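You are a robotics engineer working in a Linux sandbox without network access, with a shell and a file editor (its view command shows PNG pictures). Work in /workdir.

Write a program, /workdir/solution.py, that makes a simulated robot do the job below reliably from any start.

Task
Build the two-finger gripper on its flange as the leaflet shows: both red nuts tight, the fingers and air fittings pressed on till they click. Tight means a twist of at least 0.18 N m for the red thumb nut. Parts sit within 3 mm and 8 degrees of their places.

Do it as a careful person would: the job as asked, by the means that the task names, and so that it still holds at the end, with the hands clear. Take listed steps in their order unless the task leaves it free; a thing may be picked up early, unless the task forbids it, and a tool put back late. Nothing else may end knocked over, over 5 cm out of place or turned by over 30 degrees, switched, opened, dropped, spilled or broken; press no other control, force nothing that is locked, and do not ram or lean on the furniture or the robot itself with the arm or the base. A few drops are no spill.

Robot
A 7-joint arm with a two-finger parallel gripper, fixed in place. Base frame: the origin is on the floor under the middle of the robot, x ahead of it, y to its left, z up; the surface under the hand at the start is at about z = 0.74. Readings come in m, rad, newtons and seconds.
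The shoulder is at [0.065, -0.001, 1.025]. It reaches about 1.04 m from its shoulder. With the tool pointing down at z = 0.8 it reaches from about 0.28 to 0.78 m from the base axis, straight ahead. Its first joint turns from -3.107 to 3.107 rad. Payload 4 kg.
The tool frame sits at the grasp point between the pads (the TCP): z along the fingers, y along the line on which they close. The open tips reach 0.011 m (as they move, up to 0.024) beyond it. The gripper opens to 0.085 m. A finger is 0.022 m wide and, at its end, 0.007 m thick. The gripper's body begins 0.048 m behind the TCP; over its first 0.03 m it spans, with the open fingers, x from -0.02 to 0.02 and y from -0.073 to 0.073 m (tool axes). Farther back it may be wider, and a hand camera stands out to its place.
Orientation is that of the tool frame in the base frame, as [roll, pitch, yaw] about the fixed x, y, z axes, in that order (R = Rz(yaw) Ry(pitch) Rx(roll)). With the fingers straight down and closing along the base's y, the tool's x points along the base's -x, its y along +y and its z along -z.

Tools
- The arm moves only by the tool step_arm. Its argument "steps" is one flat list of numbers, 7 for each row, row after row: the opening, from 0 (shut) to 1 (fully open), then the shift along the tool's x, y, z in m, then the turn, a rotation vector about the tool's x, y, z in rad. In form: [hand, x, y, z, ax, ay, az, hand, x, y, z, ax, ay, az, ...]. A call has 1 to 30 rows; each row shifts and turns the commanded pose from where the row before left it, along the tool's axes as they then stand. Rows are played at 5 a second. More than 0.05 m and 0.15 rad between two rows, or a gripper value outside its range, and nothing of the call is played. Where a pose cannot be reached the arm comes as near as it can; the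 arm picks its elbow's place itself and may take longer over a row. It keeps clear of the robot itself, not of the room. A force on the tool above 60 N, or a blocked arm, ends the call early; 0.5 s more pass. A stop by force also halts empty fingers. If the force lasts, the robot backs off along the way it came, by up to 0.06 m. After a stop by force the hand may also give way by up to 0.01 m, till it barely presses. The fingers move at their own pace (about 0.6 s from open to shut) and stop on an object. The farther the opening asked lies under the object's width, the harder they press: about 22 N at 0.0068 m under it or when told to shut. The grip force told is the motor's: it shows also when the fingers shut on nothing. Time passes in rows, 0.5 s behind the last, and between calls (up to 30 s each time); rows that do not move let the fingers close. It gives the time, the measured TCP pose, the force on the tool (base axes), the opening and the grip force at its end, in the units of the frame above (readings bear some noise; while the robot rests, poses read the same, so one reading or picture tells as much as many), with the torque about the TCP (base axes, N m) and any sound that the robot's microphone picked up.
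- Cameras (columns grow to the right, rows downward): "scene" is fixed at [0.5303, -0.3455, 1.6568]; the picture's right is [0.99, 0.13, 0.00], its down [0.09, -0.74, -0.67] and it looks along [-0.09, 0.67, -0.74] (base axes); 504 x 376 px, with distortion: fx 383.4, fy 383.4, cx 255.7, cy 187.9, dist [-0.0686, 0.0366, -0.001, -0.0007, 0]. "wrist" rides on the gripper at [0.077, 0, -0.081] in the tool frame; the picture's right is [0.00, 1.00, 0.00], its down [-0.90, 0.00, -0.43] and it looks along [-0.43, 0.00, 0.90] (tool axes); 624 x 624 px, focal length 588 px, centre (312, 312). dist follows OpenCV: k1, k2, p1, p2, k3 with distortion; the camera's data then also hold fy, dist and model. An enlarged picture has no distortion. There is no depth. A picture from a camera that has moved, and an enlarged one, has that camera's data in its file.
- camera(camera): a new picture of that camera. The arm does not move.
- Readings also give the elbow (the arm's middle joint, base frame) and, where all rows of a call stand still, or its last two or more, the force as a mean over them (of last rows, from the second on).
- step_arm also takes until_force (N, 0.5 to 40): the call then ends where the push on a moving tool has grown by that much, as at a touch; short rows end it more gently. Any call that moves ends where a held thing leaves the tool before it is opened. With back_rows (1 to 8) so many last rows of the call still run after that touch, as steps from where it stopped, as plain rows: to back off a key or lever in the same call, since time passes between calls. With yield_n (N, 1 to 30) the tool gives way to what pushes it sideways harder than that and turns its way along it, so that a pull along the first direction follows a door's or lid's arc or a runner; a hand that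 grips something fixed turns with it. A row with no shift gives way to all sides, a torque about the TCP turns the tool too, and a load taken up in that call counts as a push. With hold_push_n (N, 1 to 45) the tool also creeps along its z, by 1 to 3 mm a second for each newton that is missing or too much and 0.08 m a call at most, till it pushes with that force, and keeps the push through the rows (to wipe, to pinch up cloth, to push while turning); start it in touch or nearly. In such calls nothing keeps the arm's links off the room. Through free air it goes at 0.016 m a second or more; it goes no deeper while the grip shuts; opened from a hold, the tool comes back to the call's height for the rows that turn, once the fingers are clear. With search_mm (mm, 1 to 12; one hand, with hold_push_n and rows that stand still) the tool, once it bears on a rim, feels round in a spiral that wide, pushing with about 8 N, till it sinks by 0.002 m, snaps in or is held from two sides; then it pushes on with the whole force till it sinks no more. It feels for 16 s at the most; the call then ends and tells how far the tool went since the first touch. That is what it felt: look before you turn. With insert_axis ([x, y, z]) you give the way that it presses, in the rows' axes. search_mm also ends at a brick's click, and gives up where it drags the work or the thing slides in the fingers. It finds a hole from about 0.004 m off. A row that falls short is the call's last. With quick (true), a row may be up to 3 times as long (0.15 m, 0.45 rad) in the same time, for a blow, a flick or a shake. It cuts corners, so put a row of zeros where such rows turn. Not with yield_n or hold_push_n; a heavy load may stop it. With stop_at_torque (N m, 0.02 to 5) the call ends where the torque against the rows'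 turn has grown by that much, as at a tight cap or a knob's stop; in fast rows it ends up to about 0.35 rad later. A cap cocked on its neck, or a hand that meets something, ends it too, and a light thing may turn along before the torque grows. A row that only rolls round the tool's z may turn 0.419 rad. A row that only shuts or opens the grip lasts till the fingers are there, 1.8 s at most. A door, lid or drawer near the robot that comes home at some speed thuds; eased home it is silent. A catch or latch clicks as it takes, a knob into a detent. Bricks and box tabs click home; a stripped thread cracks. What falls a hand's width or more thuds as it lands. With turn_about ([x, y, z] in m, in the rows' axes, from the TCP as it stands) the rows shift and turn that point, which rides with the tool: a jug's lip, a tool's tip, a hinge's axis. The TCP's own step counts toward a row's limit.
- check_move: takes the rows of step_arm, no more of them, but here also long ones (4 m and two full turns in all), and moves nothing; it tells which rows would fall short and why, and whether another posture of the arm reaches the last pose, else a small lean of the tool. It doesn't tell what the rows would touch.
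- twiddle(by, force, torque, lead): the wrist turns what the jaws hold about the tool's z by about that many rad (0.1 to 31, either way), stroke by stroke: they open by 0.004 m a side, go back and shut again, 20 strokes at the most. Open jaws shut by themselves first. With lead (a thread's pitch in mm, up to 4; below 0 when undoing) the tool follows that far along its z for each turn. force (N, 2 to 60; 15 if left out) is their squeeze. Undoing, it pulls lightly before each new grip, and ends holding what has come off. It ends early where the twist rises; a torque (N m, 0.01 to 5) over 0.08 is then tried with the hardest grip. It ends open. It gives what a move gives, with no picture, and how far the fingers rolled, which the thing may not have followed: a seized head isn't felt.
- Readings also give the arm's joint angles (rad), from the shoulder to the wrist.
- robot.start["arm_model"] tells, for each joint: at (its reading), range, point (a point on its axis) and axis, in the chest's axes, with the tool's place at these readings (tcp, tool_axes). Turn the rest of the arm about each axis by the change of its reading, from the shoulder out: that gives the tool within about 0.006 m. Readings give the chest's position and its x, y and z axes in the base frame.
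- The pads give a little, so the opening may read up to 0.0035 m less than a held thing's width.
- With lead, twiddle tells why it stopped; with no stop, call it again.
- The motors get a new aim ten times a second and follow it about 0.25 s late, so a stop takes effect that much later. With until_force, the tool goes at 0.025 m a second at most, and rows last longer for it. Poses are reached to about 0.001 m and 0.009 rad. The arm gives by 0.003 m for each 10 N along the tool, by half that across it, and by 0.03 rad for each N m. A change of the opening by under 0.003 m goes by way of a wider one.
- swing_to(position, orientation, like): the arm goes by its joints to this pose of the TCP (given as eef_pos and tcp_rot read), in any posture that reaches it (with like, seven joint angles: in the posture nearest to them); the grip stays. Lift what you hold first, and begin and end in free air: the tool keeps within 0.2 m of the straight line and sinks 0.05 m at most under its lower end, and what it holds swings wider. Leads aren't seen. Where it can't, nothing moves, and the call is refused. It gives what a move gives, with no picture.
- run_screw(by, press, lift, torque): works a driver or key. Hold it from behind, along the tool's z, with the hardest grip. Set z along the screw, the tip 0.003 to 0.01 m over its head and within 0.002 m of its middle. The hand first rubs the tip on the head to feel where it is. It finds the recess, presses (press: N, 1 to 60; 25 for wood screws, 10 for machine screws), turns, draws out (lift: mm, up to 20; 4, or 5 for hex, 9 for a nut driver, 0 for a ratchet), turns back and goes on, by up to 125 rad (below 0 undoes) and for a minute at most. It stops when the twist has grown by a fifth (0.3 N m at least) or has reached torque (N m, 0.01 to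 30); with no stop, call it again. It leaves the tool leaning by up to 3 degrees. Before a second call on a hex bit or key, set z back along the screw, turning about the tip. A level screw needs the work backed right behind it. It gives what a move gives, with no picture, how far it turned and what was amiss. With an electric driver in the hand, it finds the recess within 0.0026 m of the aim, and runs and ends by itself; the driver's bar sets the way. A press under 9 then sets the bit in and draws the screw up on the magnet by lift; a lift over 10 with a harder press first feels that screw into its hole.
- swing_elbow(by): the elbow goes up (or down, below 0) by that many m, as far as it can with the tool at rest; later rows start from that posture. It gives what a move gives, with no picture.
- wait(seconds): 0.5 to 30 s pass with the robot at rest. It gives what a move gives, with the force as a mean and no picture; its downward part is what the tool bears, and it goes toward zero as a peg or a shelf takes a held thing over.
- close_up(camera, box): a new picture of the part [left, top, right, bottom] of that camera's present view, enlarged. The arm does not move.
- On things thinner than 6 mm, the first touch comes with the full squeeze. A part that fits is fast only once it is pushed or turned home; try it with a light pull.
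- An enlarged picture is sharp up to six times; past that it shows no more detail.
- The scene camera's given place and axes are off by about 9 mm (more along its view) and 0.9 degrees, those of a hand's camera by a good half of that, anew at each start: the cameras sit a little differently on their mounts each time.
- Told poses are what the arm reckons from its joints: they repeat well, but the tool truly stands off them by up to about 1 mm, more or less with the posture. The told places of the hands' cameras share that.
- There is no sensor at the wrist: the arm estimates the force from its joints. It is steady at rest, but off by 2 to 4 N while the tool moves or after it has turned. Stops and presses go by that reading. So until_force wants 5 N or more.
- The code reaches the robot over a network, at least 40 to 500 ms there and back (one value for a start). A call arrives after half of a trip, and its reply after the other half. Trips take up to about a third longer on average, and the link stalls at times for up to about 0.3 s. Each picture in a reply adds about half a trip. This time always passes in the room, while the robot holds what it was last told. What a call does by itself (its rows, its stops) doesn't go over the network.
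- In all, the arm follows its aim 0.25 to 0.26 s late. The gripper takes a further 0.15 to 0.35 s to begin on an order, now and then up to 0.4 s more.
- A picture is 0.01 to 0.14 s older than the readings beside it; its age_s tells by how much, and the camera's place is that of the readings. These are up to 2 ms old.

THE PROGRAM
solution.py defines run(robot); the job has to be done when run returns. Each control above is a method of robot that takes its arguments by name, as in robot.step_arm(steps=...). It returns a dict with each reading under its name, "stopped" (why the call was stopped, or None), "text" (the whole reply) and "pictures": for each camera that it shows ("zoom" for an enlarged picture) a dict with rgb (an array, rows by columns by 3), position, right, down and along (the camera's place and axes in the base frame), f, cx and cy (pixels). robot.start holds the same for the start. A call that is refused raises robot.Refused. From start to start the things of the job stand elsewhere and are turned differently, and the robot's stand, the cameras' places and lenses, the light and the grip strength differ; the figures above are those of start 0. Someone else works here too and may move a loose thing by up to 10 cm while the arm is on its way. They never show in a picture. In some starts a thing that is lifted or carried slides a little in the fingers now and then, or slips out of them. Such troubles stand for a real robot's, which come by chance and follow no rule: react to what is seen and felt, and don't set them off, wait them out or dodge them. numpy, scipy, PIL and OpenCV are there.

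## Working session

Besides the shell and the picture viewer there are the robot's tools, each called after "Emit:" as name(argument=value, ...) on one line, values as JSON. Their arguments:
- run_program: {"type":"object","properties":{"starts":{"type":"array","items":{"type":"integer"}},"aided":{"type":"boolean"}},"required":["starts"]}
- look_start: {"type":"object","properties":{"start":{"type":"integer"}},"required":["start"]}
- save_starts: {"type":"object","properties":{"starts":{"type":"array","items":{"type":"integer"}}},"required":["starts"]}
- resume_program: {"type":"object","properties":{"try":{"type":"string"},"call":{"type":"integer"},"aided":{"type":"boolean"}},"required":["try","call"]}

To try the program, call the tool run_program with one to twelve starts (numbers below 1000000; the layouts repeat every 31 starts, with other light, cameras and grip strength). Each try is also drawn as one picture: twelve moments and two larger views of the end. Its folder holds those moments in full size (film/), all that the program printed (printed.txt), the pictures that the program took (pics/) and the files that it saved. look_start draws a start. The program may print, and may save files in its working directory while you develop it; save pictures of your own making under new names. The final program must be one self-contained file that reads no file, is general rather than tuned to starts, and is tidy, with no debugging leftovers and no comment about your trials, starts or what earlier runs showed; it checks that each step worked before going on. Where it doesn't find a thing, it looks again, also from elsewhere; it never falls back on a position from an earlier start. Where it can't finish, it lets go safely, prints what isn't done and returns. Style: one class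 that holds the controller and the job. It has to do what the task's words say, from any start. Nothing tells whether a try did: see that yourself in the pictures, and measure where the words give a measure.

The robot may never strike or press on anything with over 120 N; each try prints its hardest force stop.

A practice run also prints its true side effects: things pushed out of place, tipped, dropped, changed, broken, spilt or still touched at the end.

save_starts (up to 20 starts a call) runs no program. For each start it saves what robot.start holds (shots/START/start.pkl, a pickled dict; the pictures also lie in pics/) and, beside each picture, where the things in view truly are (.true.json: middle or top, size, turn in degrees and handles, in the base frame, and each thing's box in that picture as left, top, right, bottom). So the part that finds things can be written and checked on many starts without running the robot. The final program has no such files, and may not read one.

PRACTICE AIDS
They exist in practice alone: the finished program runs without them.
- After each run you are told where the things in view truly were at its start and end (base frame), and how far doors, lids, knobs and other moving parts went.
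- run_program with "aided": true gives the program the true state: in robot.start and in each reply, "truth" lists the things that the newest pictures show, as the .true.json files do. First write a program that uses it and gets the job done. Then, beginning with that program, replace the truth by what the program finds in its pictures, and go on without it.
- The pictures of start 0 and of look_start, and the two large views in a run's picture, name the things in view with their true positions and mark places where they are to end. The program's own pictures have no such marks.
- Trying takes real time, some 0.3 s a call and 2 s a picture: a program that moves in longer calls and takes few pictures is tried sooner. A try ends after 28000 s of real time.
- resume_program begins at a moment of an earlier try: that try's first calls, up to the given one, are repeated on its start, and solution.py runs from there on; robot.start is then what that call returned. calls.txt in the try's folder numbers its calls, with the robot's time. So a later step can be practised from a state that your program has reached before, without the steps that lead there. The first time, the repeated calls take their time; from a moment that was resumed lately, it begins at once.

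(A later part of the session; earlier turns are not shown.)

```bash
cd /workdir; ls; ls dev; cat dev/a_head.py dev/b_solid.py dev/d_vision.py
```

```text
dev
pics
runs
shots
solution.py
start0
a_head.py
b_solid.py
d_vision.py
lib0.py
mont.py
pm.py
rect.py
t1.py
t2.py
t3.py
t4.py
"""Builds the two-finger gripper on its flange, in the order of the leaflet.

Every thing is a small solid model whose edges are fitted to pictures of the
wrist camera. Lengths are in mm, angles in rad, poses are 4 x 4 matrices.
"""
from types import SimpleNamespace as Record

import cv2
import numpy as np
from scipy import ndimage
from scipy.spatial import ConvexHull
from scipy.spatial.transform import Rotation

DEG = np.pi / 180
UP = np.array([0.0, 0.0, 1.0])


# ------------------------------------------------------------------ poses

def pose(x=0.0, y=0.0, z=0.0, yaw=0.0):
    c, s = np.cos(yaw), np.sin(yaw)
    return np.array([[c, -s, 0, x], [s, c, 0, y], [0, 0, 1, z], [0, 0, 0, 1.0]])


def frame(axes, origin=(0, 0, 0)):
    out = np.eye(4)
    out[:3, :3], out[:3, 3] = axes, origin
    return out


def turn(vector):
    return frame(Rotation.from_rotvec(vector).as_matrix())


def turn_between(a, b):
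    """The rotation vector that takes pose a to pose b, in the axes both are given in."""
    return Rotation.from_matrix(b[:3, :3] @ a[:3, :3].T).as_rotvec()


def inverse(a):
    return frame(a[:3, :3].T, -a[:3, :3].T @ a[:3, 3])


def apply(a, points):
    return np.asarray(points, float) @ a[:3, :3].T + a[:3, 3]


def yaw_of(a):
    return np.arctan2(a[1, 0], a[0, 0])


def wrap(angle, period=2 * np.pi):
    return (angle + period / 2) % period - period / 2


def unit(v):
    return v / np.maximum(np.linalg.norm(v, axis=-1, keepdims=True), 1e-9)


# ----------------------------------------------------------- solid models

def disc(diameter, x=0.0, y=0.0, sides=32):
    a = np.arange(sides) * 2 * np.pi / sides
    radius = diameter / 2 * (1 + 3.3 / sides ** 2 if sides > 6 else 1)
    return np.c_[x + radius * np.cos(a), y + radius * np.sin(a)]


def plate(x0, x1, y0, y1, radius=0.0):
    corners = [(x1 - radius, y1 - radius), (x0 + radius, y1 - radius),
               (x0 + radius, y0 + radius), (x1 - radius, y0 + radius)]
    if not radius:
        return np.array(corners, float)
    arc = np.linspace(0, np.pi / 2, 6)
    return np.vstack([np.c_[x + radius * np.cos(arc + i * np.pi / 2), y + radius * np.sin(arc + i * np.pi / 2)]
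                      for i, (x, y) in enumerate(corners)])


def inset(outline, by):
    side = unit(np.roll(outline, -1, 0) - outline)[:, ::-1] * [-1, 1]
    before = np.roll(side, 1, 0)
    return outline + by * (side + before) / (1 + (side * before).sum(1, keepdims=True))


def prism(outline, z0, z1, colour=None, foot=0.0, head=0.0, at=np.eye(4)):
    """Convex pieces over an outline, chamfered by foot and head. Without a colour it is a cavity."""
    levels = [(foot, z0)] * bool(foot) + [(0, z0 + foot), (0, z1 - head)] + [(head, z1)] * bool(head)
    rings = [apply(at, np.c_[inset(outline, by), np.full(len(outline), z)]) for by, z in levels]
    return [(low, high, colour) for low, high in zip(rings, rings[1:])]


def solid(pieces, spacing=0.7):
    """Prepares pieces (later ones override earlier ones) for ray casting, and samples their edges."""
    planes, first, edges = [], [], []
    for low, high, _ in pieces:
        low_next, high_next = np.roll(low, -1, 0), np.roll(high, -1, 0)
        sides = unit(np.cross(low_next - low, high - low))
        axis = unit(np.cross(low[1] - low[0], low[2] - low[1]))
        first.append(sum(map(len, planes)))
        normals = np.vstack([sides, axis, -axis])
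        planes.append(np.c_[normals, (normals * np.vstack([low, high[0], low[0]])).sum(1)])
        edges += [np.stack([low, low_next, sides, sides], 1), np.stack([high, high_next, sides, sides], 1),
                  np.stack([low, high, sides, np.roll(sides, 1, 0)], 1)]
        edges[-3][:, 3], edges[-2][:, 3] = -axis, axis
    edges = np.vstack(edges)
    corners = np.vstack([np.vstack(p[:2]) for p in pieces if p[2]])
    model = Record(planes=np.vstack(planes).astype("f4"), first=np.array(first),
                   colours=np.array([p[2] or "" for p in pieces] + [""]),
                   hull=corners[ConvexHull(corners).vertices], middle=(corners.min(0) + corners.max(0)) / 2)
    model.radius = np.linalg.norm(model.hull - model.middle, axis=1).max()
    length = np.linalg.norm(edges[:, 1] - edges[:, 0], axis=1)
    count = np.ceil(length / spacing).astype(int)
    which = np.repeat(np.arange(len(edges)), count)
    share = np.concatenate([(np.arange(n) + 0.5) / n for n in count])
    start, end, face_a, face_b = edges[which].transpose(1, 0, 2)
    points, along = start + share[:, None] * (end - start), unit(end - start)
    smooth = (face_a * face_b).sum(1) > 0.9

    # An edge is real unless the material all round it is flat and of one colour.
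    a = (np.arange(12) + 0.5) * np.pi / 6
    across = np.cross(along, face_a)
    circle = points[:, None] + 0.08 * (np.cos(a)[:, None] * face_a[:, None] + np.sin(a)[:, None] * across[:, None])
    around = np.vstack([colour_at(model, part) for part in np.array_split(circle, len(circle) // 500 + 1)])
    filled = (around != "").sum(1)
    changes = (around != np.roll(around, 1, 1)).sum(1)
    real = (filled > 0) & (filled < 12) & ((filled != 6) | (changes > 2) | smooth)
    keep = np.random.default_rng(0).permutation(np.flatnonzero(real & ~smooth))
    model.sharp = Record(points=points[keep], along=along[keep], hollow=filled[keep] > 6)
    keep = np.random.default_rng(0).permutation(np.flatnonzero(real & smooth))
    model.round = Record(points=points[keep], along=along[keep], face_a=face_a[keep], face_b=face_b[keep])
    return model


def last_piece(inside):
    """The index of the last true entry along the last axis, or -1."""
    return (inside * np.arange(1, inside.shape[-1] + 1, dtype="i1")).max(-1) - 1


def colour_at(model, points):
    height = points.astype("f4") @ model.planes[:, :3].T - model.planes[:, 3]
    return model.colours[last_piece(np.maximum.reduceat(height, model.first, axis=-1) < 0)]


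def cast(model, place, eye, rays):
    """Distance and colour of the first material that unit rays from eye meet."""
    eye, rays = apply(inverse(place), eye), rays @ place[:3, :3]
    distance, colour = np.full(len(rays), np.inf), np.full(len(rays), "", model.colours.dtype)
    near = np.flatnonzero(np.linalg.norm(np.cross(rays, model.middle - eye), axis=1) < model.radius)
    if len(near):
        slope = rays[near].astype("f4") @ model.planes[:, :3].T + np.float32(1e-9)
        reach = (model.planes[:, 3] - model.planes[:, :3] @ eye.astype("f4")) / slope
        enter = np.maximum.reduceat(np.where(slope < 0, reach, 0), model.first, axis=1)
        leave = np.minimum.reduceat(np.where(slope > 0, reach, 1e6), model.first, axis=1)
        material = model.colours != ""
        trial = np.where(material[:-1], enter, leave) + 0.01
        piece = last_piece((enter[:, None] < trial[..., None]) & (trial[..., None] < leave[:, None]))
        trial[~material[piece]] = np.inf
        rows, best = np.arange(len(near)), trial.argmin(1)
        distance[near] = trial[rows, best]
        colour[near] = np.where(np.isfinite(distance[near]), model.colours[piece[rows, best]], "")
    return distance, colour


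# ---------------------------------------------------------------- pictures

def view_of(picture, mount=np.eye(4)):
    """A picture with its camera's pose; mount corrects the told pose of the camera."""
    axes = Rotation.from_matrix(np.c_[picture["right"], picture["down"], picture["along"]]).as_matrix()
    return Record(rgb=np.asarray(picture["rgb"], "f4"), f=picture["f"], blurred={},
                  centre=np.array([picture["cx"], picture["cy"]]) - 0.5,
                  camera=frame(axes, np.array(picture["position"]) * 1000) @ mount)


def project(view, points):
    local = apply(inverse(view.camera), points)
    return view.f * local[..., :2] / np.maximum(local[..., 2:], 1.0) + view.centre


def rays_of(view, pixels):
    flat = (np.asarray(pixels, float) - view.centre) / view.f
    return unit(np.concatenate([flat, np.ones_like(flat[..., :1])], -1) @ view.camera[:3, :3].T)


def on_plane(view, pixels, z):
    rays, eye = rays_of(view, pixels), view.camera[:3, 3]
    return eye + rays * (z - eye[2]) / np.minimum(rays[..., 2:], -0.05)


def within(view, pixels, margin=0):
    return ((pixels >= margin) & (pixels <= np.array(view.rgb.shape[1::-1]) - 1 - margin)).all(-1)


def blurred(view, sigma):
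    if sigma not in view.blurred:
        view.blurred[sigma] = cv2.GaussianBlur(view.rgb, (0, 0), sigma)
    return view.blurred[sigma]


def sample(image, pixels):
    pixels = pixels.astype("f4")
    return cv2.remap(image, pixels[..., 0], pixels[..., 1], cv2.INTER_LINEAR, borderMode=cv2.BORDER_REPLICATE)


def seen_edges(model, place, view, others=(), most=500, tolerance=0.25):
    """Edge points and directions of a model (in its own axes) that the view shows."""
    eye = view.camera[:3, 3]
    sight = model.round.points - apply(inverse(place), eye)
    rim = (sight * model.round.face_a).sum(1) * (sight * model.round.face_b).sum(1) < 0
    points = np.vstack([model.sharp.points, model.round.points[rim]])
    along = np.vstack([model.sharp.along, model.round.along[rim]])
    world = apply(place, points)
    rays = unit(world - eye)
    slanted = np.linalg.norm(np.cross(along @ place[:3, :3].T, rays), axis=1) > 0.25
    keep = np.flatnonzero(within(view, project(view, world), 3) & slanted)
    keep = keep[np.unique(np.linspace(0, len(keep) - 1, min(len(keep), 2 * most)).astype(int))]
    for body, at in [(model, place), *others]:
        free = cast(body, at, eye, rays[keep])[0] > np.linalg.norm(world[keep] - eye, axis=1) - tolerance
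        keep = keep[free]
    return points[keep], along[keep]


def edge_normals(view, world, along):
    pixels = project(view, world)
    return pixels, unit(project(view, world + 0.1 * along) - pixels)[:, ::-1] * [1, -1]


def edge_peaks(view, pixels, normals, step, reach=9):
    """Offsets (px) and strengths (0 to 1) of the sharp steps of colour across each edge point."""
    offsets = np.arange(-reach - 2, reach + 3) * step
    line = pixels[:, None] + offsets[:, None] * normals[:, None]
    image, tangent = blurred(view, 0.7 * step), normals[:, None, ::-1] * [1, -1]
    profile = sum(sample(image, line + k * step * tangent) for k in (-1.5, 0, 1.5)) / 3
    change = np.linalg.norm(profile[:, 2:] - profile[:, :-2], axis=2)
    left, top, right = change[:, :-2], change[:, 1:-1], change[:, 2:]
    peak = (top > left) & (top >= right) & within(view, line[:, 2:-2], 1)
    bend = np.maximum(2 * top - left - right, 1e-6)
    sharp = np.maximum(np.minimum(top, 3 * bend) - 3.5 / np.sqrt(step), 0)
    strength = peak * sharp / (sharp + 3 + 0.08 * profile[:, 2:-2].mean(2))
    return offsets[2:-2] + np.where(peak, 0.5 * step * (right - left) / bend, 0), strength


def nearest_peak(offsets, strength, predicted, width):
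    miss = offsets - predicted[:, None]
    weight = strength * np.exp(-0.5 * (miss / width) ** 2)
    rows, best = np.arange(len(miss)), weight.argmax(1)
    return miss[rows, best], weight[rows, best]


def fit(model, place, views, others=(), slack=2.0, spread=(5, 5, 1, 0.2 * DEG, 0.2 * DEG, 10 * DEG),
        axes=np.eye(3), prior=None, most=500):
    """Fits the model's edges to the views, from a pose that is up to slack mm off.

    spread holds the deviations (three shifts, three turns, in axes) from the prior pose to expect.
    The result has the pose, the share of the edges that were found (score), their count and the
    uncertainty that is left.
    """
    prior = place if prior is None else prior
    stiffness = 1 / np.square(spread)
    scales = [v.f / np.linalg.norm(apply(place, model.middle) - v.camera[:3, 3]) for v in views]
    stages = int(np.clip(np.ceil(np.log2(slack * max(scales) / 4)), 0, 4))
    result = Record(place=place, score=0.0, count=0, doubt=np.array(spread, float))
    for stage in [*range(stages, -1, -1), 0]:
        data = []
        for view, scale in zip(views, scales):
            step = 2.0 ** max(0, round(stage + np.log2(scale / max(scales))))
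            points, along = seen_edges(model, place, view, others, most)
            if len(points):
                pixels, normals = edge_normals(view, apply(place, points), along @ place[:3, :3].T)
                data.append((view, step, points, pixels, normals, *edge_peaks(view, pixels, normals, step)))
        if not data:
            return result
        for width in (1.5, 1.0, 0.8) if result.count and not stage else (4, 3, 2.2, 1.6, 1.2, 1.0):
            middle = apply(place, model.middle)
            normal = np.diag(stiffness)
            pull = -stiffness * np.r_[(middle - apply(prior, model.middle)) @ axes, turn_between(prior, place) @ axes]
            found = []
            for view, step, points, pixels, normals, offsets, strength in data:
                world = apply(place, points)
                now = project(view, world)
                predicted = ((now - pixels) * normals).sum(1)
                miss, weight = nearest_peak(offsets, strength, predicted, width * step)
                found.append(np.minimum(1, 3 * nearest_peak(offsets, strength, predicted, 1.2 * step)[1]))
                depth = (world - view.camera[:3, 3]) @ view.camera[:3, 2]
                shift = np.c_[view.f * normals, -((now - view.centre) * normals).sum(1)] / depth[:, None]
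                shift = shift @ view.camera[:3, :3].T
                rows = np.c_[shift @ axes, np.cross(world - middle, shift) @ axes]
                weight = weight * min(1, 40 / len(points)) / (0.6 * width * step) ** 2
                normal = normal + rows.T @ (weight[:, None] * rows)
                pull = pull + rows.T @ (weight * miss)
            change = np.linalg.solve(normal, pull)
            place = pose(*(middle + axes @ change[:3])) @ turn(axes @ change[3:]) @ pose(*-middle) @ place
        found = np.concatenate(found)
        result = Record(place=place, score=found.mean(), count=len(found), doubt=np.sqrt(np.diag(np.linalg.inv(normal))))
    return result


def edge_maps(view, step):
    """For eight directions, how much of a sharp edge there is near each pixel of a view shrunk by step."""
    if ("maps", step) not in view.blurred:
        small = cv2.resize(view.rgb, None, fx=1 / step, fy=1 / step, interpolation=cv2.INTER_AREA)
        fine, wide = cv2.GaussianBlur(small, (0, 0), 0.8), cv2.GaussianBlur(small, (0, 0), 2.5)
        detail = fine - 0.8 * wide
        dx, dy = cv2.Sobel(detail, -1, 1, 0) / 4, cv2.Sobel(detail, -1, 0, 1) / 4
        xx, xy, yy = (dx * dx).sum(2), (dx * dy).sum(2), (dy * dy).sum(2)
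        angle = np.arctan2(2 * xy, xx - yy) / 2
        sharp = np.sqrt(xx + yy)
        crest = sharp > 0.6 * cv2.dilate(sharp, np.ones((5, 5)))
        sharp = np.maximum(sharp - 3 / np.sqrt(step), 0)
        strength = crest * sharp / (sharp + 2 + 0.04 * fine.mean(2))
        maps = [strength * np.cos(angle - k * np.pi / 8) ** 8 for k in range(8)]
        view.blurred["maps", step] = np.array([0.3 * m + 0.7 * cv2.dilate(m, np.ones((3, 3))) for m in maps], "f4")
    return view.blurred["maps", step]


def search(model, places, view, reach, grain=1.0, others=(), level=True, keep=3):
    """Tries each pose shifted by up to reach mm, in steps of about grain mm: the best few poses.

    A level shift keeps the height; otherwise it is across the line of sight.
    """
    eye = view.camera[:3, 3]
    scale = view.f / np.linalg.norm(apply(places[0], model.middle) - eye)
    step = int(np.clip(round(grain * scale), 1, 12))
    span = int(np.ceil(reach * scale / step))
    maps = np.pad(edge_maps(view, step), ((0, 0), (span, span), (span, span)))
    windows = np.lib.stride_tricks.sliding_window_view(maps, (2 * span + 1, 2 * span + 1), (1, 2))
    found = []
    for place in places:
        points, along = seen_edges(model, place, view, others, most=120)
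        if len(points) < 12:
            continue
        pixels, normals = edge_normals(view, apply(place, points), along @ place[:3, :3].T)
        u, v = np.minimum((pixels + 0.5) // step, np.array(windows.shape[2:0:-1]) - 1).astype(int).T
        direction = np.round(np.arctan2(normals[:, 1], normals[:, 0]) * 8 / np.pi).astype(int) % 8
        score = windows[direction, v, u].sum(0) / (len(points) + 8)
        shift = (np.array(np.unravel_index(score.argmax(), score.shape))[::-1] - span) * step
        middle = apply(place, model.middle)
        pixel = project(view, middle) + shift
        moved = on_plane(view, pixel, middle[2]) if level else eye + rays_of(view, pixel) * np.linalg.norm(middle - eye)
        found.append((score.max(), pose(*(moved - middle)) @ place))
    return [place for _, place in sorted(found, key=lambda f: -f[0])[:keep]]
```

```bash
cd /workdir; cat dev/pm.py; cat dev/lib0.py
```

```text
# parametric models for measuring
import numpy as np
for f in ('a_head','b_solid','d_vision'): exec(open(f'/workdir/dev/{f}.py').read())
HALF=pose(yaw=np.pi)
def cover(h=8.,r=6.,w=29.,dd=10.8,xd=42.,ds=7.,xs=68.,s0=6.,s1=46.,t0=14.,t1=23.5):
    P=prism(plate(-80,80,-w,w,r),0,h,'blue')
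    for at in (np.eye(4),HALF):
        P+=prism(disc(dd,xd),0,h,at=at)+prism(disc(ds,xs),0,h,at=at)+prism(plate(s0,s1,t0,t1),0,h,at=at)
    return P
def housing(h=18.,r=6.,w=29.,lx=48.,ly=56.,lr=5.,dd=10.8,xd=42.,ds=7.,xs=68.,s0=34.5,s1=46.7,t0=9.5,t1=23.7,fl=5.5,dp=30.,da=7.2,ha=17.5,ca=1.,xf=34.,yf=43.,df=9.,dn=13.,zd=6.,zf=8.,zn=4.):
    P=prism(plate(-80,80,-w,w,r),0,h,'pale')+prism(plate(-lx,lx,-ly,-20,lr),0,h,'pale')
    P+=prism(disc(dp),fl,h)
    for at in (np.eye(4),HALF):
        P+=prism(disc(dd,xd),zd,h,at=at)+prism(disc(ds,xs),0,h,at=at)+prism(plate(-s0,s1,t0,t1),fl,h,at=at)
    P+=prism(disc(df,xf,-yf),zf,h)+prism(disc(df,-xf,-yf),zf,h)+prism(disc(dn,0,-yf),zn,h)
    return P+prism(disc(da),3,ha,'pale',head=ca)
def pinion(h=11.,dr=19.,db=8.1,ro=13.7,w0=1.3,w1=1.35,r1=11.5,w2=0.4):
    P=prism(disc(dr),0,h,'brass')
    for k in range(12):
        P+=prism(np.array([(9,-w0),(r1,-w1),(ro,-w2),(ro,w2),(r1,w1),(9,w0)]),0,h,'brass',at=pose(yaw=k*np.pi/6))
    return P+prism(disc(db),0,h)
def rack(h=11.,w=4.1,tt=8.2,w0=2.4,w1=.6,x0=0.,pc=20.5,pl=9.,pw=4.,ph=20.,pch=.8,gl=6.,gw=3.,H=30.,gch=1.2):
    P=prism(plate(-30,30,-w,w),0,h,'steel')
    for k in range(8):
        x=x0+(k-3.5)*2*np.pi
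        P+=prism(np.array([(x-w1,-tt),(x+w1,-tt),(x+w0,-w),(x-w0,-w)]),0,h,'steel')
    return P+prism(plate(pc-pl,pc+pl,-pw,pw),h,ph,'steel',head=pch)+prism(plate(pc-gl,pc+gl,-gw,gw),ph,H,'steel',head=gch)
def dowel(d=10.,h=19.5,c=1.2,cf=1.2): return prism(disc(d),0,h,'black',foot=cf,head=c)
def tip(w=10.,r=2.,h=18.): return prism(plate(-w,w,-w,w,r),0,h,'orange')
def sensor(d0=12.,d1=13.,z1=23.,h=34.,c=1.5,cf=1.2): return prism(disc(d0),0,z1,'steel',foot=cf)+prism(disc(d1),z1,h,'green',head=c)
def finger(w=10.,y0=8.,y1=27.,r=2.,h=9.,hw=6.5,hy=18.7,hl=3.5,u=8.,uh=39.,g=5.,H=49.,gc=1.2):
    return prism(plate(-w,w,-y0,y1,r),0,h,'black')+prism(plate(-hw,hw,hy-hl,hy+hl),0,h)+prism(plate(-u,u,-u,u,.8),h,uh,'black')+prism(plate(-g,g,-g,g),uh,H,'black',head=gc)
def nut(d=25.6,z0=3.,h=15.,db=6.4,dc=14.): return prism(disc(dc),0,z0,'red')+prism(disc(d),z0,h,'red')+prism(disc(db),0,h)
def fitting(d0=8.,z0=8.,dh=16.,z1=16.,d1=12.5,z2=25.,d2=13.,h=29.,db=4.4):
    return prism(disc(d0),0,z0,'brass',foot=.8)+prism(disc(dh,sides=6),z0,z1,"brass",at=pose(yaw=np.pi/6))+prism(disc(d1),z1,z2,'brass')+prism(disc(d2),z2,h,'blue')+prism(disc(db),z2,h)
def flange(l=100.,y0=66.,y1=45.,h=15.,ds=6.,zs=34.,H=51.,cs=1.2,bx=90.5,by0=56.5,by1=35.5,bd=9.,bh=1.):
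    P=prism(plate(-l,l,-y0,y1),-h,0,'slate')
    for x in (-68,68): P+=prism(disc(ds,x),0,zs-h,'black')+prism(disc(ds,x),zs-h,H-h,'steel',head=cs)
    for x in (-bx,bx):
        for y in (-by0,by1): P+=prism(disc(bd,x,y),0,bh,'black')
    return P
def draw(view,items,gamma=0.7):
    im=(255*(view.rgb/255)**gamma).astype('u1').copy()
    for i,(m,T) in enumerate(items):
        p,_=seen_edges(m,T,view,[it for j,it in enumerate(items) if j!=i],most=1500)
        for u in project(view,apply(T,p)):
            if 0<=u[0]<im.shape[1]-1 and 0<=u[1]<im.shape[0]-1: cv2.circle(im,(int(u[0]*16),int(u[1]*16)),12,(255,0,255),-1,cv2.LINE_AA,4)
    return im
def sheet(ims,cols=3,out='/tmp/m.png',size=None):
    if size: ims=[cv2.resize(i,(size,size),interpolation=cv2.INTER_AREA) for i in ims]
    ims=list(ims)+[np.zeros_like(ims[0])]*(-len(ims)%cols)
    cv2.imwrite(out,np.vstack([np.hstack(ims[i:i+cols]) for i in range(0,len(ims),cols)])[...,::-1])
def tipz(g,z0=11.): return z0+np.sqrt(57.5**2-(g/2-5.5)**2)-44
def pads(g=85.,w=11.,L=37.5,r=5.,t1=1.55,t2=6.6,y0=0.,z0=11.):
    z=tipz(g,z0)
    o=np.vstack([plate(-w,w,z-30,z,r)[:12],[(-w,z-L),(w,z-L)]])
    A=frame(np.array([[1,0,0],[0,0,-1],[0,1,0.]]))
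    P=[]
    for at in (A,HALF@A):
        P+=prism(o,g/2+y0,g/2+y0+t1,'black',at=at)+prism(o,g/2+y0+t1,g/2+y0+t2,'slate',at=at)
    return P
def links(g):
    z=tipz(g)
    P=[]
    for at in (np.eye(4),HALF):
        P+=prism(plate(-7,7,g/2+6.5,g/2+14),z-38,z-2,'black',at=at)+prism(plate(-19.5,19.5,g/2+1,g/2+35),z-80,z-40,'black',at=at)
    return P
def hand_of(l): return frame(Rotation.from_euler('xyz',l['tcp_rot']).as_matrix(),np.array(l['eef_pos'])*1000)
from scipy.optimize import least_squares
import inspect,pickle,time
def tw(x): return pose(*x[:3])@turn(x[3:6])
def edge_table(pieces):
    E=[]
    for low,high,_ in pieces:
        E+=[np.stack([low,np.roll(low,-1,0)],1),np.stack([high,np.roll(high,-1,0)],1),np.stack([low,high],1)]
    return np.vstack(E)
def param_fit(fn,obs,fixed=(),iters=4,psig=1.0,init={},reach=9):
    """obs: list of dict(views, place, kw, others, spread). free pose per obs, shared params"""
    sig=inspect.signature(fn).parameters
    par={k:init.get(k,v.default) for k,v in sig.items()}
    names=[k for k in par if k not in fixed and k not in obs[0].get('kw',{})]
    x0=np.array([par[k] for k in names]);x=x0.copy()
    for o in obs: o['prior']=o['place']
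    for it in range(iters):
        rowsA=[];rowsb=[];n=len(names)
        data=[]
        for j,o in enumerate(obs):
            mk=lambda xx:fn(**{**par,**dict(zip(names,xx)),**o.get('kw',{})})
            m=solid(mk(x));o['model']=m
            E=edge_table(mk(x));dE=[(edge_table(mk(x+1e-3*np.eye(n)[i]))-E)/1e-3 for i in range(n)]
            for v in o['views']:
                p,al=seen_edges(m,o['place'],v,o.get('others',()),most=600)
                d=E[:,1]-E[:,0];t=np.clip(((p[:,None]-E[None,:,0])*d).sum(2)/(d*d).sum(1),0,1)
                k=np.linalg.norm(E[None,:,0]+t[...,None]*d-p[:,None],axis=2).argmin(1);t=t[np.arange(len(p)),k][:,None]
                T=o['place'];W=apply(T,p);px,nr=edge_normals(v,W,al@T[:3,:3].T)
                sc=v.f/np.linalg.norm(W.mean(0)-v.camera[:3,3])
                step=max(1,round(sc/ (5 if it<iters-3 else 12)))*1.0 if it<iters-1 else 1.0
                off,st=edge_peaks(v,px,nr,step,reach)
                J=np.zeros((len(p),n+6*len(obs)))
                f=lambda dW:((project(v,W+1e-3*dW)-px)*nr).sum(1)/1e-3
                for i in range(n): J[:,i]=f((dE[i][k,0]*(1-t)+dE[i][k,1]*t)@T[:3,:3].T)
                for i in range(3):
                    J[:,n+6*j+i]=f(np.eye(3)[i]);J[:,n+6*j+3+i]=f(np.cross(np.eye(3)[i],W-T[:3,3]))
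                data.append((J,off,st,step))
        S=np.r_[np.full(n,psig),np.concatenate([o['spread'] for o in obs])]
        cur=np.r_[x-x0,np.concatenate([np.r_[o['place'][:3,3]-o['prior'][:3,3],turn_between(o['prior'],o['place'])] for o in obs])]
        dx=np.zeros(len(S))
        for width in ((4,3,2.2,1.6,1.2,1.0) if it<iters-1 else (2,1.5,1,1)):
            N=np.diag(1/S**2);b=-(cur+dx)/S**2;sc=[]
            for J,off,st,step in data:
                miss,w=nearest_peak(off,st,J@dx,width*step);sc.append(np.minimum(1,3*w).mean());w=w*0.2/(0.6*width*step)**2
                N=N+J.T@(w[:,None]*J);b=b+J.T@(w*miss)
            dx+=np.linalg.solve(N,b)
        x=x+dx[:n]
        for j,o in enumerate(obs):
            d=dx[n+6*j:n+6*j+6];T=o['place'];o['place']=frame(turn(d[3:])[:3,:3]@T[:3,:3],T[:3,3]+d[:3])
    sd=np.sqrt(np.diag(np.linalg.inv(N)))
    print(fn.__name__,', '.join(f'{k}={a:.2f}'+('?' if s>0.15 else '') for k,a,s in zip(names,x,sd)),'scores',np.round(sc,2))
    return dict(zip(names,x))
def calib(last,pics,allpairs):
    g=last['finger_gap']*1000;H=hand_of(last);vs=[view_of(p) for p in pics];v=vs[0];m=solid(pads(g))
    P=search(m,[pose(*(d*v.camera[:3,2]))@H for d in range(-30,31,3)],v,15,0.7,level=False)
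    r=max([fit(m,p,[v],spread=(5,5,5,1*DEG,1*DEG,1*DEG)) for p in P],key=lambda r:r.score)
    r=fit(m,r.place,vs,spread=(5,5,5,1*DEG,1*DEG,1*DEG))
    A=[inverse(view_of(p).camera)@hand_of(l) for l,p in allpairs]
    N=frame(Rotation.from_matrix([a[:3,:3] for a in A]).mean().as_matrix(),np.mean([a[:3,3] for a in A],0))
    return N@inverse(r.place)@v.camera
KIND={'gripper housing':(housing,(0,-13.5)),'brass pinion':(pinion,(0,0)),'gripper cover':(cover,(0,0)),'toothed rack':(rack,(0,-2)),'dowel pin':(dowel,(0,0)),'finger tip':(tip,(0,0)),'jaw sensor':(sensor,(0,0)),'snap-on finger':(finger,(0,9.5)),'red thumb nut':(nut,(0,0)),'air fitting':(fitting,(0,0))}
def true_pose(t):
    c=KIND[t['name']][1]
    return pose(t['centre'][0]*1000,t['centre'][1]*1000,740,t['yaw']*DEG)@pose(-c[0],-c[1])
import numpy as np, time
from scipy.spatial.transform import Rotation as Rot
def down(yaw):
    return Rot.from_euler('z',yaw).as_matrix()@np.diag([-1.,1,-1])
class B:
    def __init__(s,robot):
        s.r=robot; s.last=robot.start; s.g=1.0
    def pose(s):
        return np.array(s.last['eef_pos']),Rot.from_euler('xyz',s.last['tcp_rot']).as_matrix()
    def go(s,p,R=None,g=None,step=0.04,**kw):
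        p0,R0=s.pose()
        if R is None:R=R0
        if g is not None: s.g=g
        p=np.array(p,float)
        rv=Rot.from_matrix(R0.T@R).as_rotvec()
        n=int(max(1,np.ceil(np.linalg.norm(p-p0)/step),np.ceil(np.linalg.norm(rv)/0.14)))
        rows=[]
        for i in range(n):
            Ri=R0@Rot.from_rotvec(rv*i/n).as_matrix()
            rows.append([s.g,*(Ri.T@(p-p0)/n),*(rv/n)])
        for i in range(0,n,30):
            s.last=s.r.step_arm(steps=[float(x) for r in rows[i:i+30] for x in r],**kw)
        return s.last
    def cam_at(s,target,along,dist,right):
        along=np.array(along,float);along/=np.linalg.norm(along)
        right=np.array(right,float);right-=along*(right@along);right/=np.linalg.norm(right)
        dn=np.cross(along,right)
        Rc=np.c_[right,dn,along]
        Rtc=np.c_[[0,1,0],[-0.9028,0,-0.43],[-0.43,0,0.9028]]
        R=Rot.from_matrix(Rc@Rtc.T).as_matrix()
        p=np.array(target)-along*dist-R@np.array([0.077,0,-0.081])
        return p,R
```

View /workdir/start0/pics/000_scene.png

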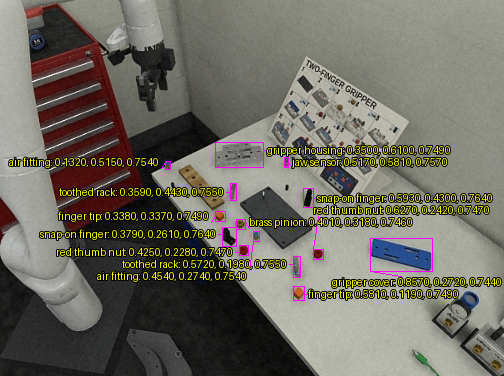

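View /workdir/start0/pics/000_wrist.png

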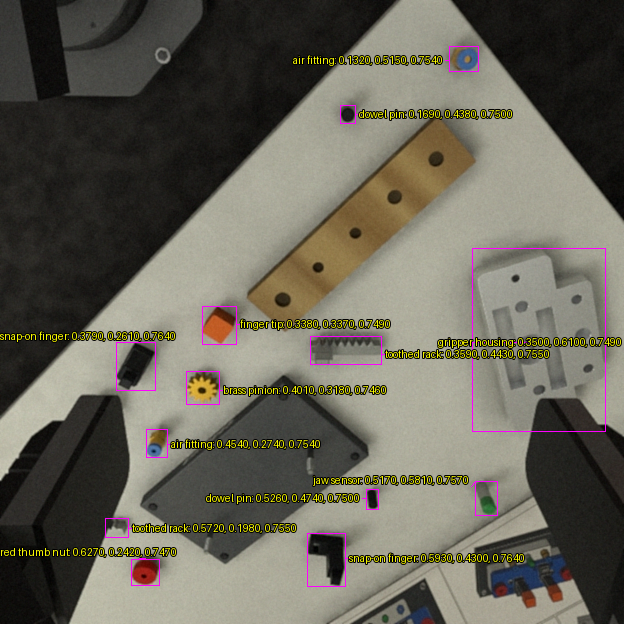

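```bash
cd /workdir; ls runs shots; cat solution.py; cat dev/t4.py; cat shots/3/pics/*scene*.true.json | head -50; ls shots/3/pics
```

```text
runs:
002_start1
003_start1
004_start1
005_start1
006_start1
007_start1
008_start1
009_start2
009_start6

shots:
0
1
10
11
12
13
14
15
2
3
4
5
6
7
8
9
import numpy as np, time
from scipy.spatial.transform import Rotation as Rot
def down(yaw):
    return Rot.from_euler('z',yaw).as_matrix()@np.diag([-1.,1,-1])
class B:
    def __init__(s,robot):
        s.r=robot; s.last=robot.start; s.g=1.0
    def pose(s):
        return np.array(s.last['eef_pos']),Rot.from_euler('xyz',s.last['tcp_rot']).as_matrix()
    def go(s,p,R=None,g=None,step=0.04,**kw):
        p0,R0=s.pose()
        if R is None:R=R0
        if g is not None: s.g=g
        p=np.array(p,float)
        rv=Rot.from_matrix(R0.T@R).as_rotvec()
        n=int(max(1,np.ceil(np.linalg.norm(p-p0)/step),np.ceil(np.linalg.norm(rv)/0.14)))
        rows=[]
        for i in range(n):
            Ri=R0@Rot.from_rotvec(rv*i/n).as_matrix()
            rows.append([s.g,*(Ri.T@(p-p0)/n),*(rv/n)])
        for i in range(0,n,30):
            s.last=s.r.step_arm(steps=[float(x) for r in rows[i:i+30] for x in r],**kw)
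        return s.last
    def cam_at(s,target,along,dist,right):
        along=np.array(along,float);along/=np.linalg.norm(along)
        right=np.array(right,float);right-=along*(right@along);right/=np.linalg.norm(right)
        dn=np.cross(along,right)
        Rc=np.c_[right,dn,along]
        Rtc=np.c_[[0,1,0],[-0.9028,0,-0.43],[-0.43,0,0.9028]]
        R=Rot.from_matrix(Rc@Rtc.T).as_matrix()
        p=np.array(target)-along*dist-R@np.array([0.077,0,-0.081])
        return p,R
import pickle,json
def run(robot):
    b=B(robot)
    things=robot.start['truth']
    log=[]
    def shot(name,X,half):
        r=robot.camera(camera='wrist');pic=r['pictures']['wrist']
        d=X-pic['position'];u,v=np.array([d@pic['right'],d@pic['down']])/(d@pic['along'])*pic['f']+312
        h=max(52,half/(d@pic['along'])*588)
        z=None
        if h<250:
            u=np.clip(u,h,624-h);v=np.clip(v,h,624-h)
            z=robot.close_up(camera='wrist',box=[int(u-h),int(v-h),int(u+h),int(v+h)])['pictures']['zoom']
        log.append((name,b.last,pic,z,things))
    X=np.array([t for t in things if t['name']=='gripper cover'][0]['centre'])
    for yaw,tilt,h in [(20,0,0.1),(110,0,0.1),(200,0,0.1),(110,0,0.2),(20,0,0.25),(-60,0,0.12),(20,20,0.12),(110,-20,0.12)]:
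        R=down(np.radians(yaw))@Rot.from_euler('y',tilt,degrees=True).as_matrix()
        al=R@np.array([-0.43,0,0.9028]);p=X-al*(h+0.1)-R@np.array([0.077,0,-0.081])
        b.go(p,R);shot('gripper cover',X,0.2)
    b.go([0.55,-0.03,0.86],down(np.radians(45)))
    for g in (1,0.7,0.4,0.15):
        b.last=robot.step_arm(steps=[g,0,0,0,0,0,0]);b.g=g
        pic=robot.camera(camera='wrist')['pictures']['wrist']
        log.append(('hand',b.last,pic,None,None))
        for box in ([[0,400,224,624],[400,400,624,624]] if g>.5 else [[180,370,434,624]]):
            log.append(('hand',b.last,pic,robot.close_up(camera='wrist',box=box)['pictures']['zoom'],None))
    b.g=1
    b.go([0.45,0.1,0.92])
    seen=set()
    things=things+[dict(name='flange',centre=[0.39,0.35,0.75],size=[0.2,0.2,0.02],yaw=-45)]
    for t in things:
        if t['name'] in seen or t['name']=='gripper cover': continue
        seen.add(t['name'])
        X=np.array(t['centre'])
        az=np.arctan2(X[1],X[0])
        half=max(t['size'])*0.6+0.006
        for k,(tilt,daz) in enumerate([(30,-1.4),(55,0),(30,1.4)]):
            a=az+daz;tl=np.radians(tilt)
            al=np.array([np.cos(a)*np.sin(tl),np.sin(a)*np.sin(tl),-np.cos(tl)])
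            dist=0.2 if half<0.07 else 0.25
            p,R=b.cam_at(X,al,dist,[-np.sin(a),np.cos(a),0])
            p0,R0=b.pose()
            if k==0: b.go([p0[0],p0[1],0.92],down(az))
            b.go(p,R)
            shot(t['name'],X,half)
    pickle.dump(log,open('log.pkl','wb'))
from pm import *
m=solid(flange());obs=[]
for run in ('005_start1','009_start2','009_start6'):
    L=pickle.load(open(f'/workdir/runs/{run}/log.pkl','rb'))
    pairs=[(l[1],l[2]) for l in L if l[0]!='hand']
    if run[:3]=='005':
        h=pickle.load(open('/workdir/runs/007_start1/log.pkl','rb'))[0];M=calib(h[0],[h[1]],pairs)
    else:
        hl=[l for l in L if l[0]=='hand'];M=calib(hl[0][1],[hl[0][2],hl[1][3],hl[2][3]],pairs)
    T=None
    for l in [l for l in L if l[0]=='flange']:
        v=view_of(l[2],M);H=hand_of(l[1]);oth=[(solid(pads()+links(85)),H)]
        S=(3,3,.4,.2*DEG,.2*DEG,3*DEG)
        P=search(m,[pose(390,340,755,a*DEG) for a in range(-56,-34,2)],v,70,1.5,oth)
        r=max([fit(m,p,[v],oth,slack=3,spread=S) for p in P],key=lambda r:r.score);T=r.place
        print(np.round(T[:3,3],1),yaw_of(T)/DEG,r.score)
        obs.append(dict(views=[v],place=T,spread=S,others=oth))
p=param_fit(flange,obs,iters=6,psig=1,fixed=("cs","ds"))
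p=param_fit(flange,obs,iters=6,init=p,fixed=("cs",))
print(np.round([o['place'][2,3] for o in obs],1))
sheet([draw(o['views'][0],[(o['model'],o['place'])]) for o in obs[3:9]],3,'/tmp/m2.png')
{"time_s": 0.0, "things": [{"name": "gripper housing", "centre": [0.385, 0.607, 0.749], "size": [0.16, 0.085, 0.018], "yaw": -164.0, "tilt": 0, "foot_top_z": [0.74, 0.758], "box": [129, 244, 206, 312]}, {"name": "brass pinion", "centre": [0.368, 0.447, 0.746], "size": [0.027, 0.027, 0.011], "yaw": 50.0, "tilt": 0, "foot_top_z": [0.74, 0.751], "box": [231, 243, 244, 257]}, {"name": "gripper cover", "centre": [0.643, 0.026, 0.744], "size": [0.16, 0.058, 0.008], "yaw": -60.0, "tilt": 0, "foot_top_z": [0.74, 0.748], "box": [292, 100, 330, 137]}, {"name": "toothed rack", "centre": [0.531, 0.554, 0.755], "size": [0.06, 0.013, 0.03], "yaw": -116.0, "tilt": 0, "foot_top_z": [0.74, 0.77], "box": [142, 213, 170, 228]}, {"name": "dowel pin", "centre": [0.421, 0.316, 0.75], "size": [0.01, 0.01, 0.02], "yaw": 160.0, "tilt": 0, "foot_top_z": [0.74, 0.759], "box": [272, 202, 276, 211]}, {"name": "finger tip", "centre": [0.673, 0.425, 0.749], "size": [0.02, 0.02, 0.018], "yaw": 17.0, "tilt": 0, "foot_top_z": [0.74, 0.758], "box": [173, 158, 185, 170]}, {"name": "toothed rack", "centre": [0.313, 0.494, 0.755], "size": [0.06, 0.013, 0.03], "yaw": -76.0, "tilt": 0, "foot_top_z": [0.74, 0.77], "box": [218, 263, 243, 292]}, {"name": "dowel pin", "centre": [0.355, 0.331, 0.75], "size": [0.01, 0.01, 0.02], "yaw": -76.0, "tilt": 0, "foot_top_z": [0.74, 0.759], "box": [284, 224, 289, 233]}, {"name": "finger tip", "centre": [0.75, 0.193, 0.749], "size": [0.02, 0.02, 0.018], "yaw": -148.0, "tilt": 0, "foot_top_z": [0.74, 0.758], "box": [237, 113, 246, 123]}, {"name": "jaw sensor", "centre": [0.453, 0.171, 0.757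], "size": [0.013, 0.013, 0.034], "yaw": -42.0, "tilt": 0, "foot_top_z": [0.74, 0.774], "box": [313, 165, 319, 178]}, {"name": "snap-on finger", "centre": [0.551, 0.489, 0.764], "size": [0.02, 0.035, 0.049], "yaw": 43.0, "tilt": 0, "foot_top_z": [0.74, 0.789], "box": [171, 187, 185, 213]}, {"name": "red thumb nut", "centre": [0.504, 0.227, 0.747], "size": [0.026, 0.026, 0.015], "yaw": -73.0, "tilt": 0, "foot_top_z": [0.74, 0.755], "box": [279, 165, 290, 175]}, {"name": "air fitting", "centre": [0.364, 0.256, 0.754], "size": [0.016, 0.014, 0.029], "yaw": 128.0, "tilt": 0, "foot_top_z": [0.74, 0.769], "box": [308, 202, 315, 214]}, {"name": "snap-on finger", "centre": [0.749, 0.049, 0.764], "size": [0.02, 0.035, 0.049], "yaw": -143.0, "tilt": 0, "foot_top_z": [0.74, 0.789], "box": [278, 91, 287, 108]}, {"name": "red thumb nut", "centre": [0.685, 0.362, 0.747], "size": [0.026, 0.026, 0.015], "yaw": -97.0, "tilt": 0, "foot_top_z": [0.74, 0.755], "box": [193, 147, 204, 156]}, {"name": "air fitting", "centre": [0.241, 0.548, 0.754], "size": [0.016, 0.014, 0.029], "yaw": 82.0, "tilt": 0, "foot_top_z": [0.74, 0.769], "box": [223, 313, 232, 326]}]}000_scene.json
000_scene.png
000_scene.true.json
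000_wrist.json
000_wrist.png
000_wrist.true.json
```

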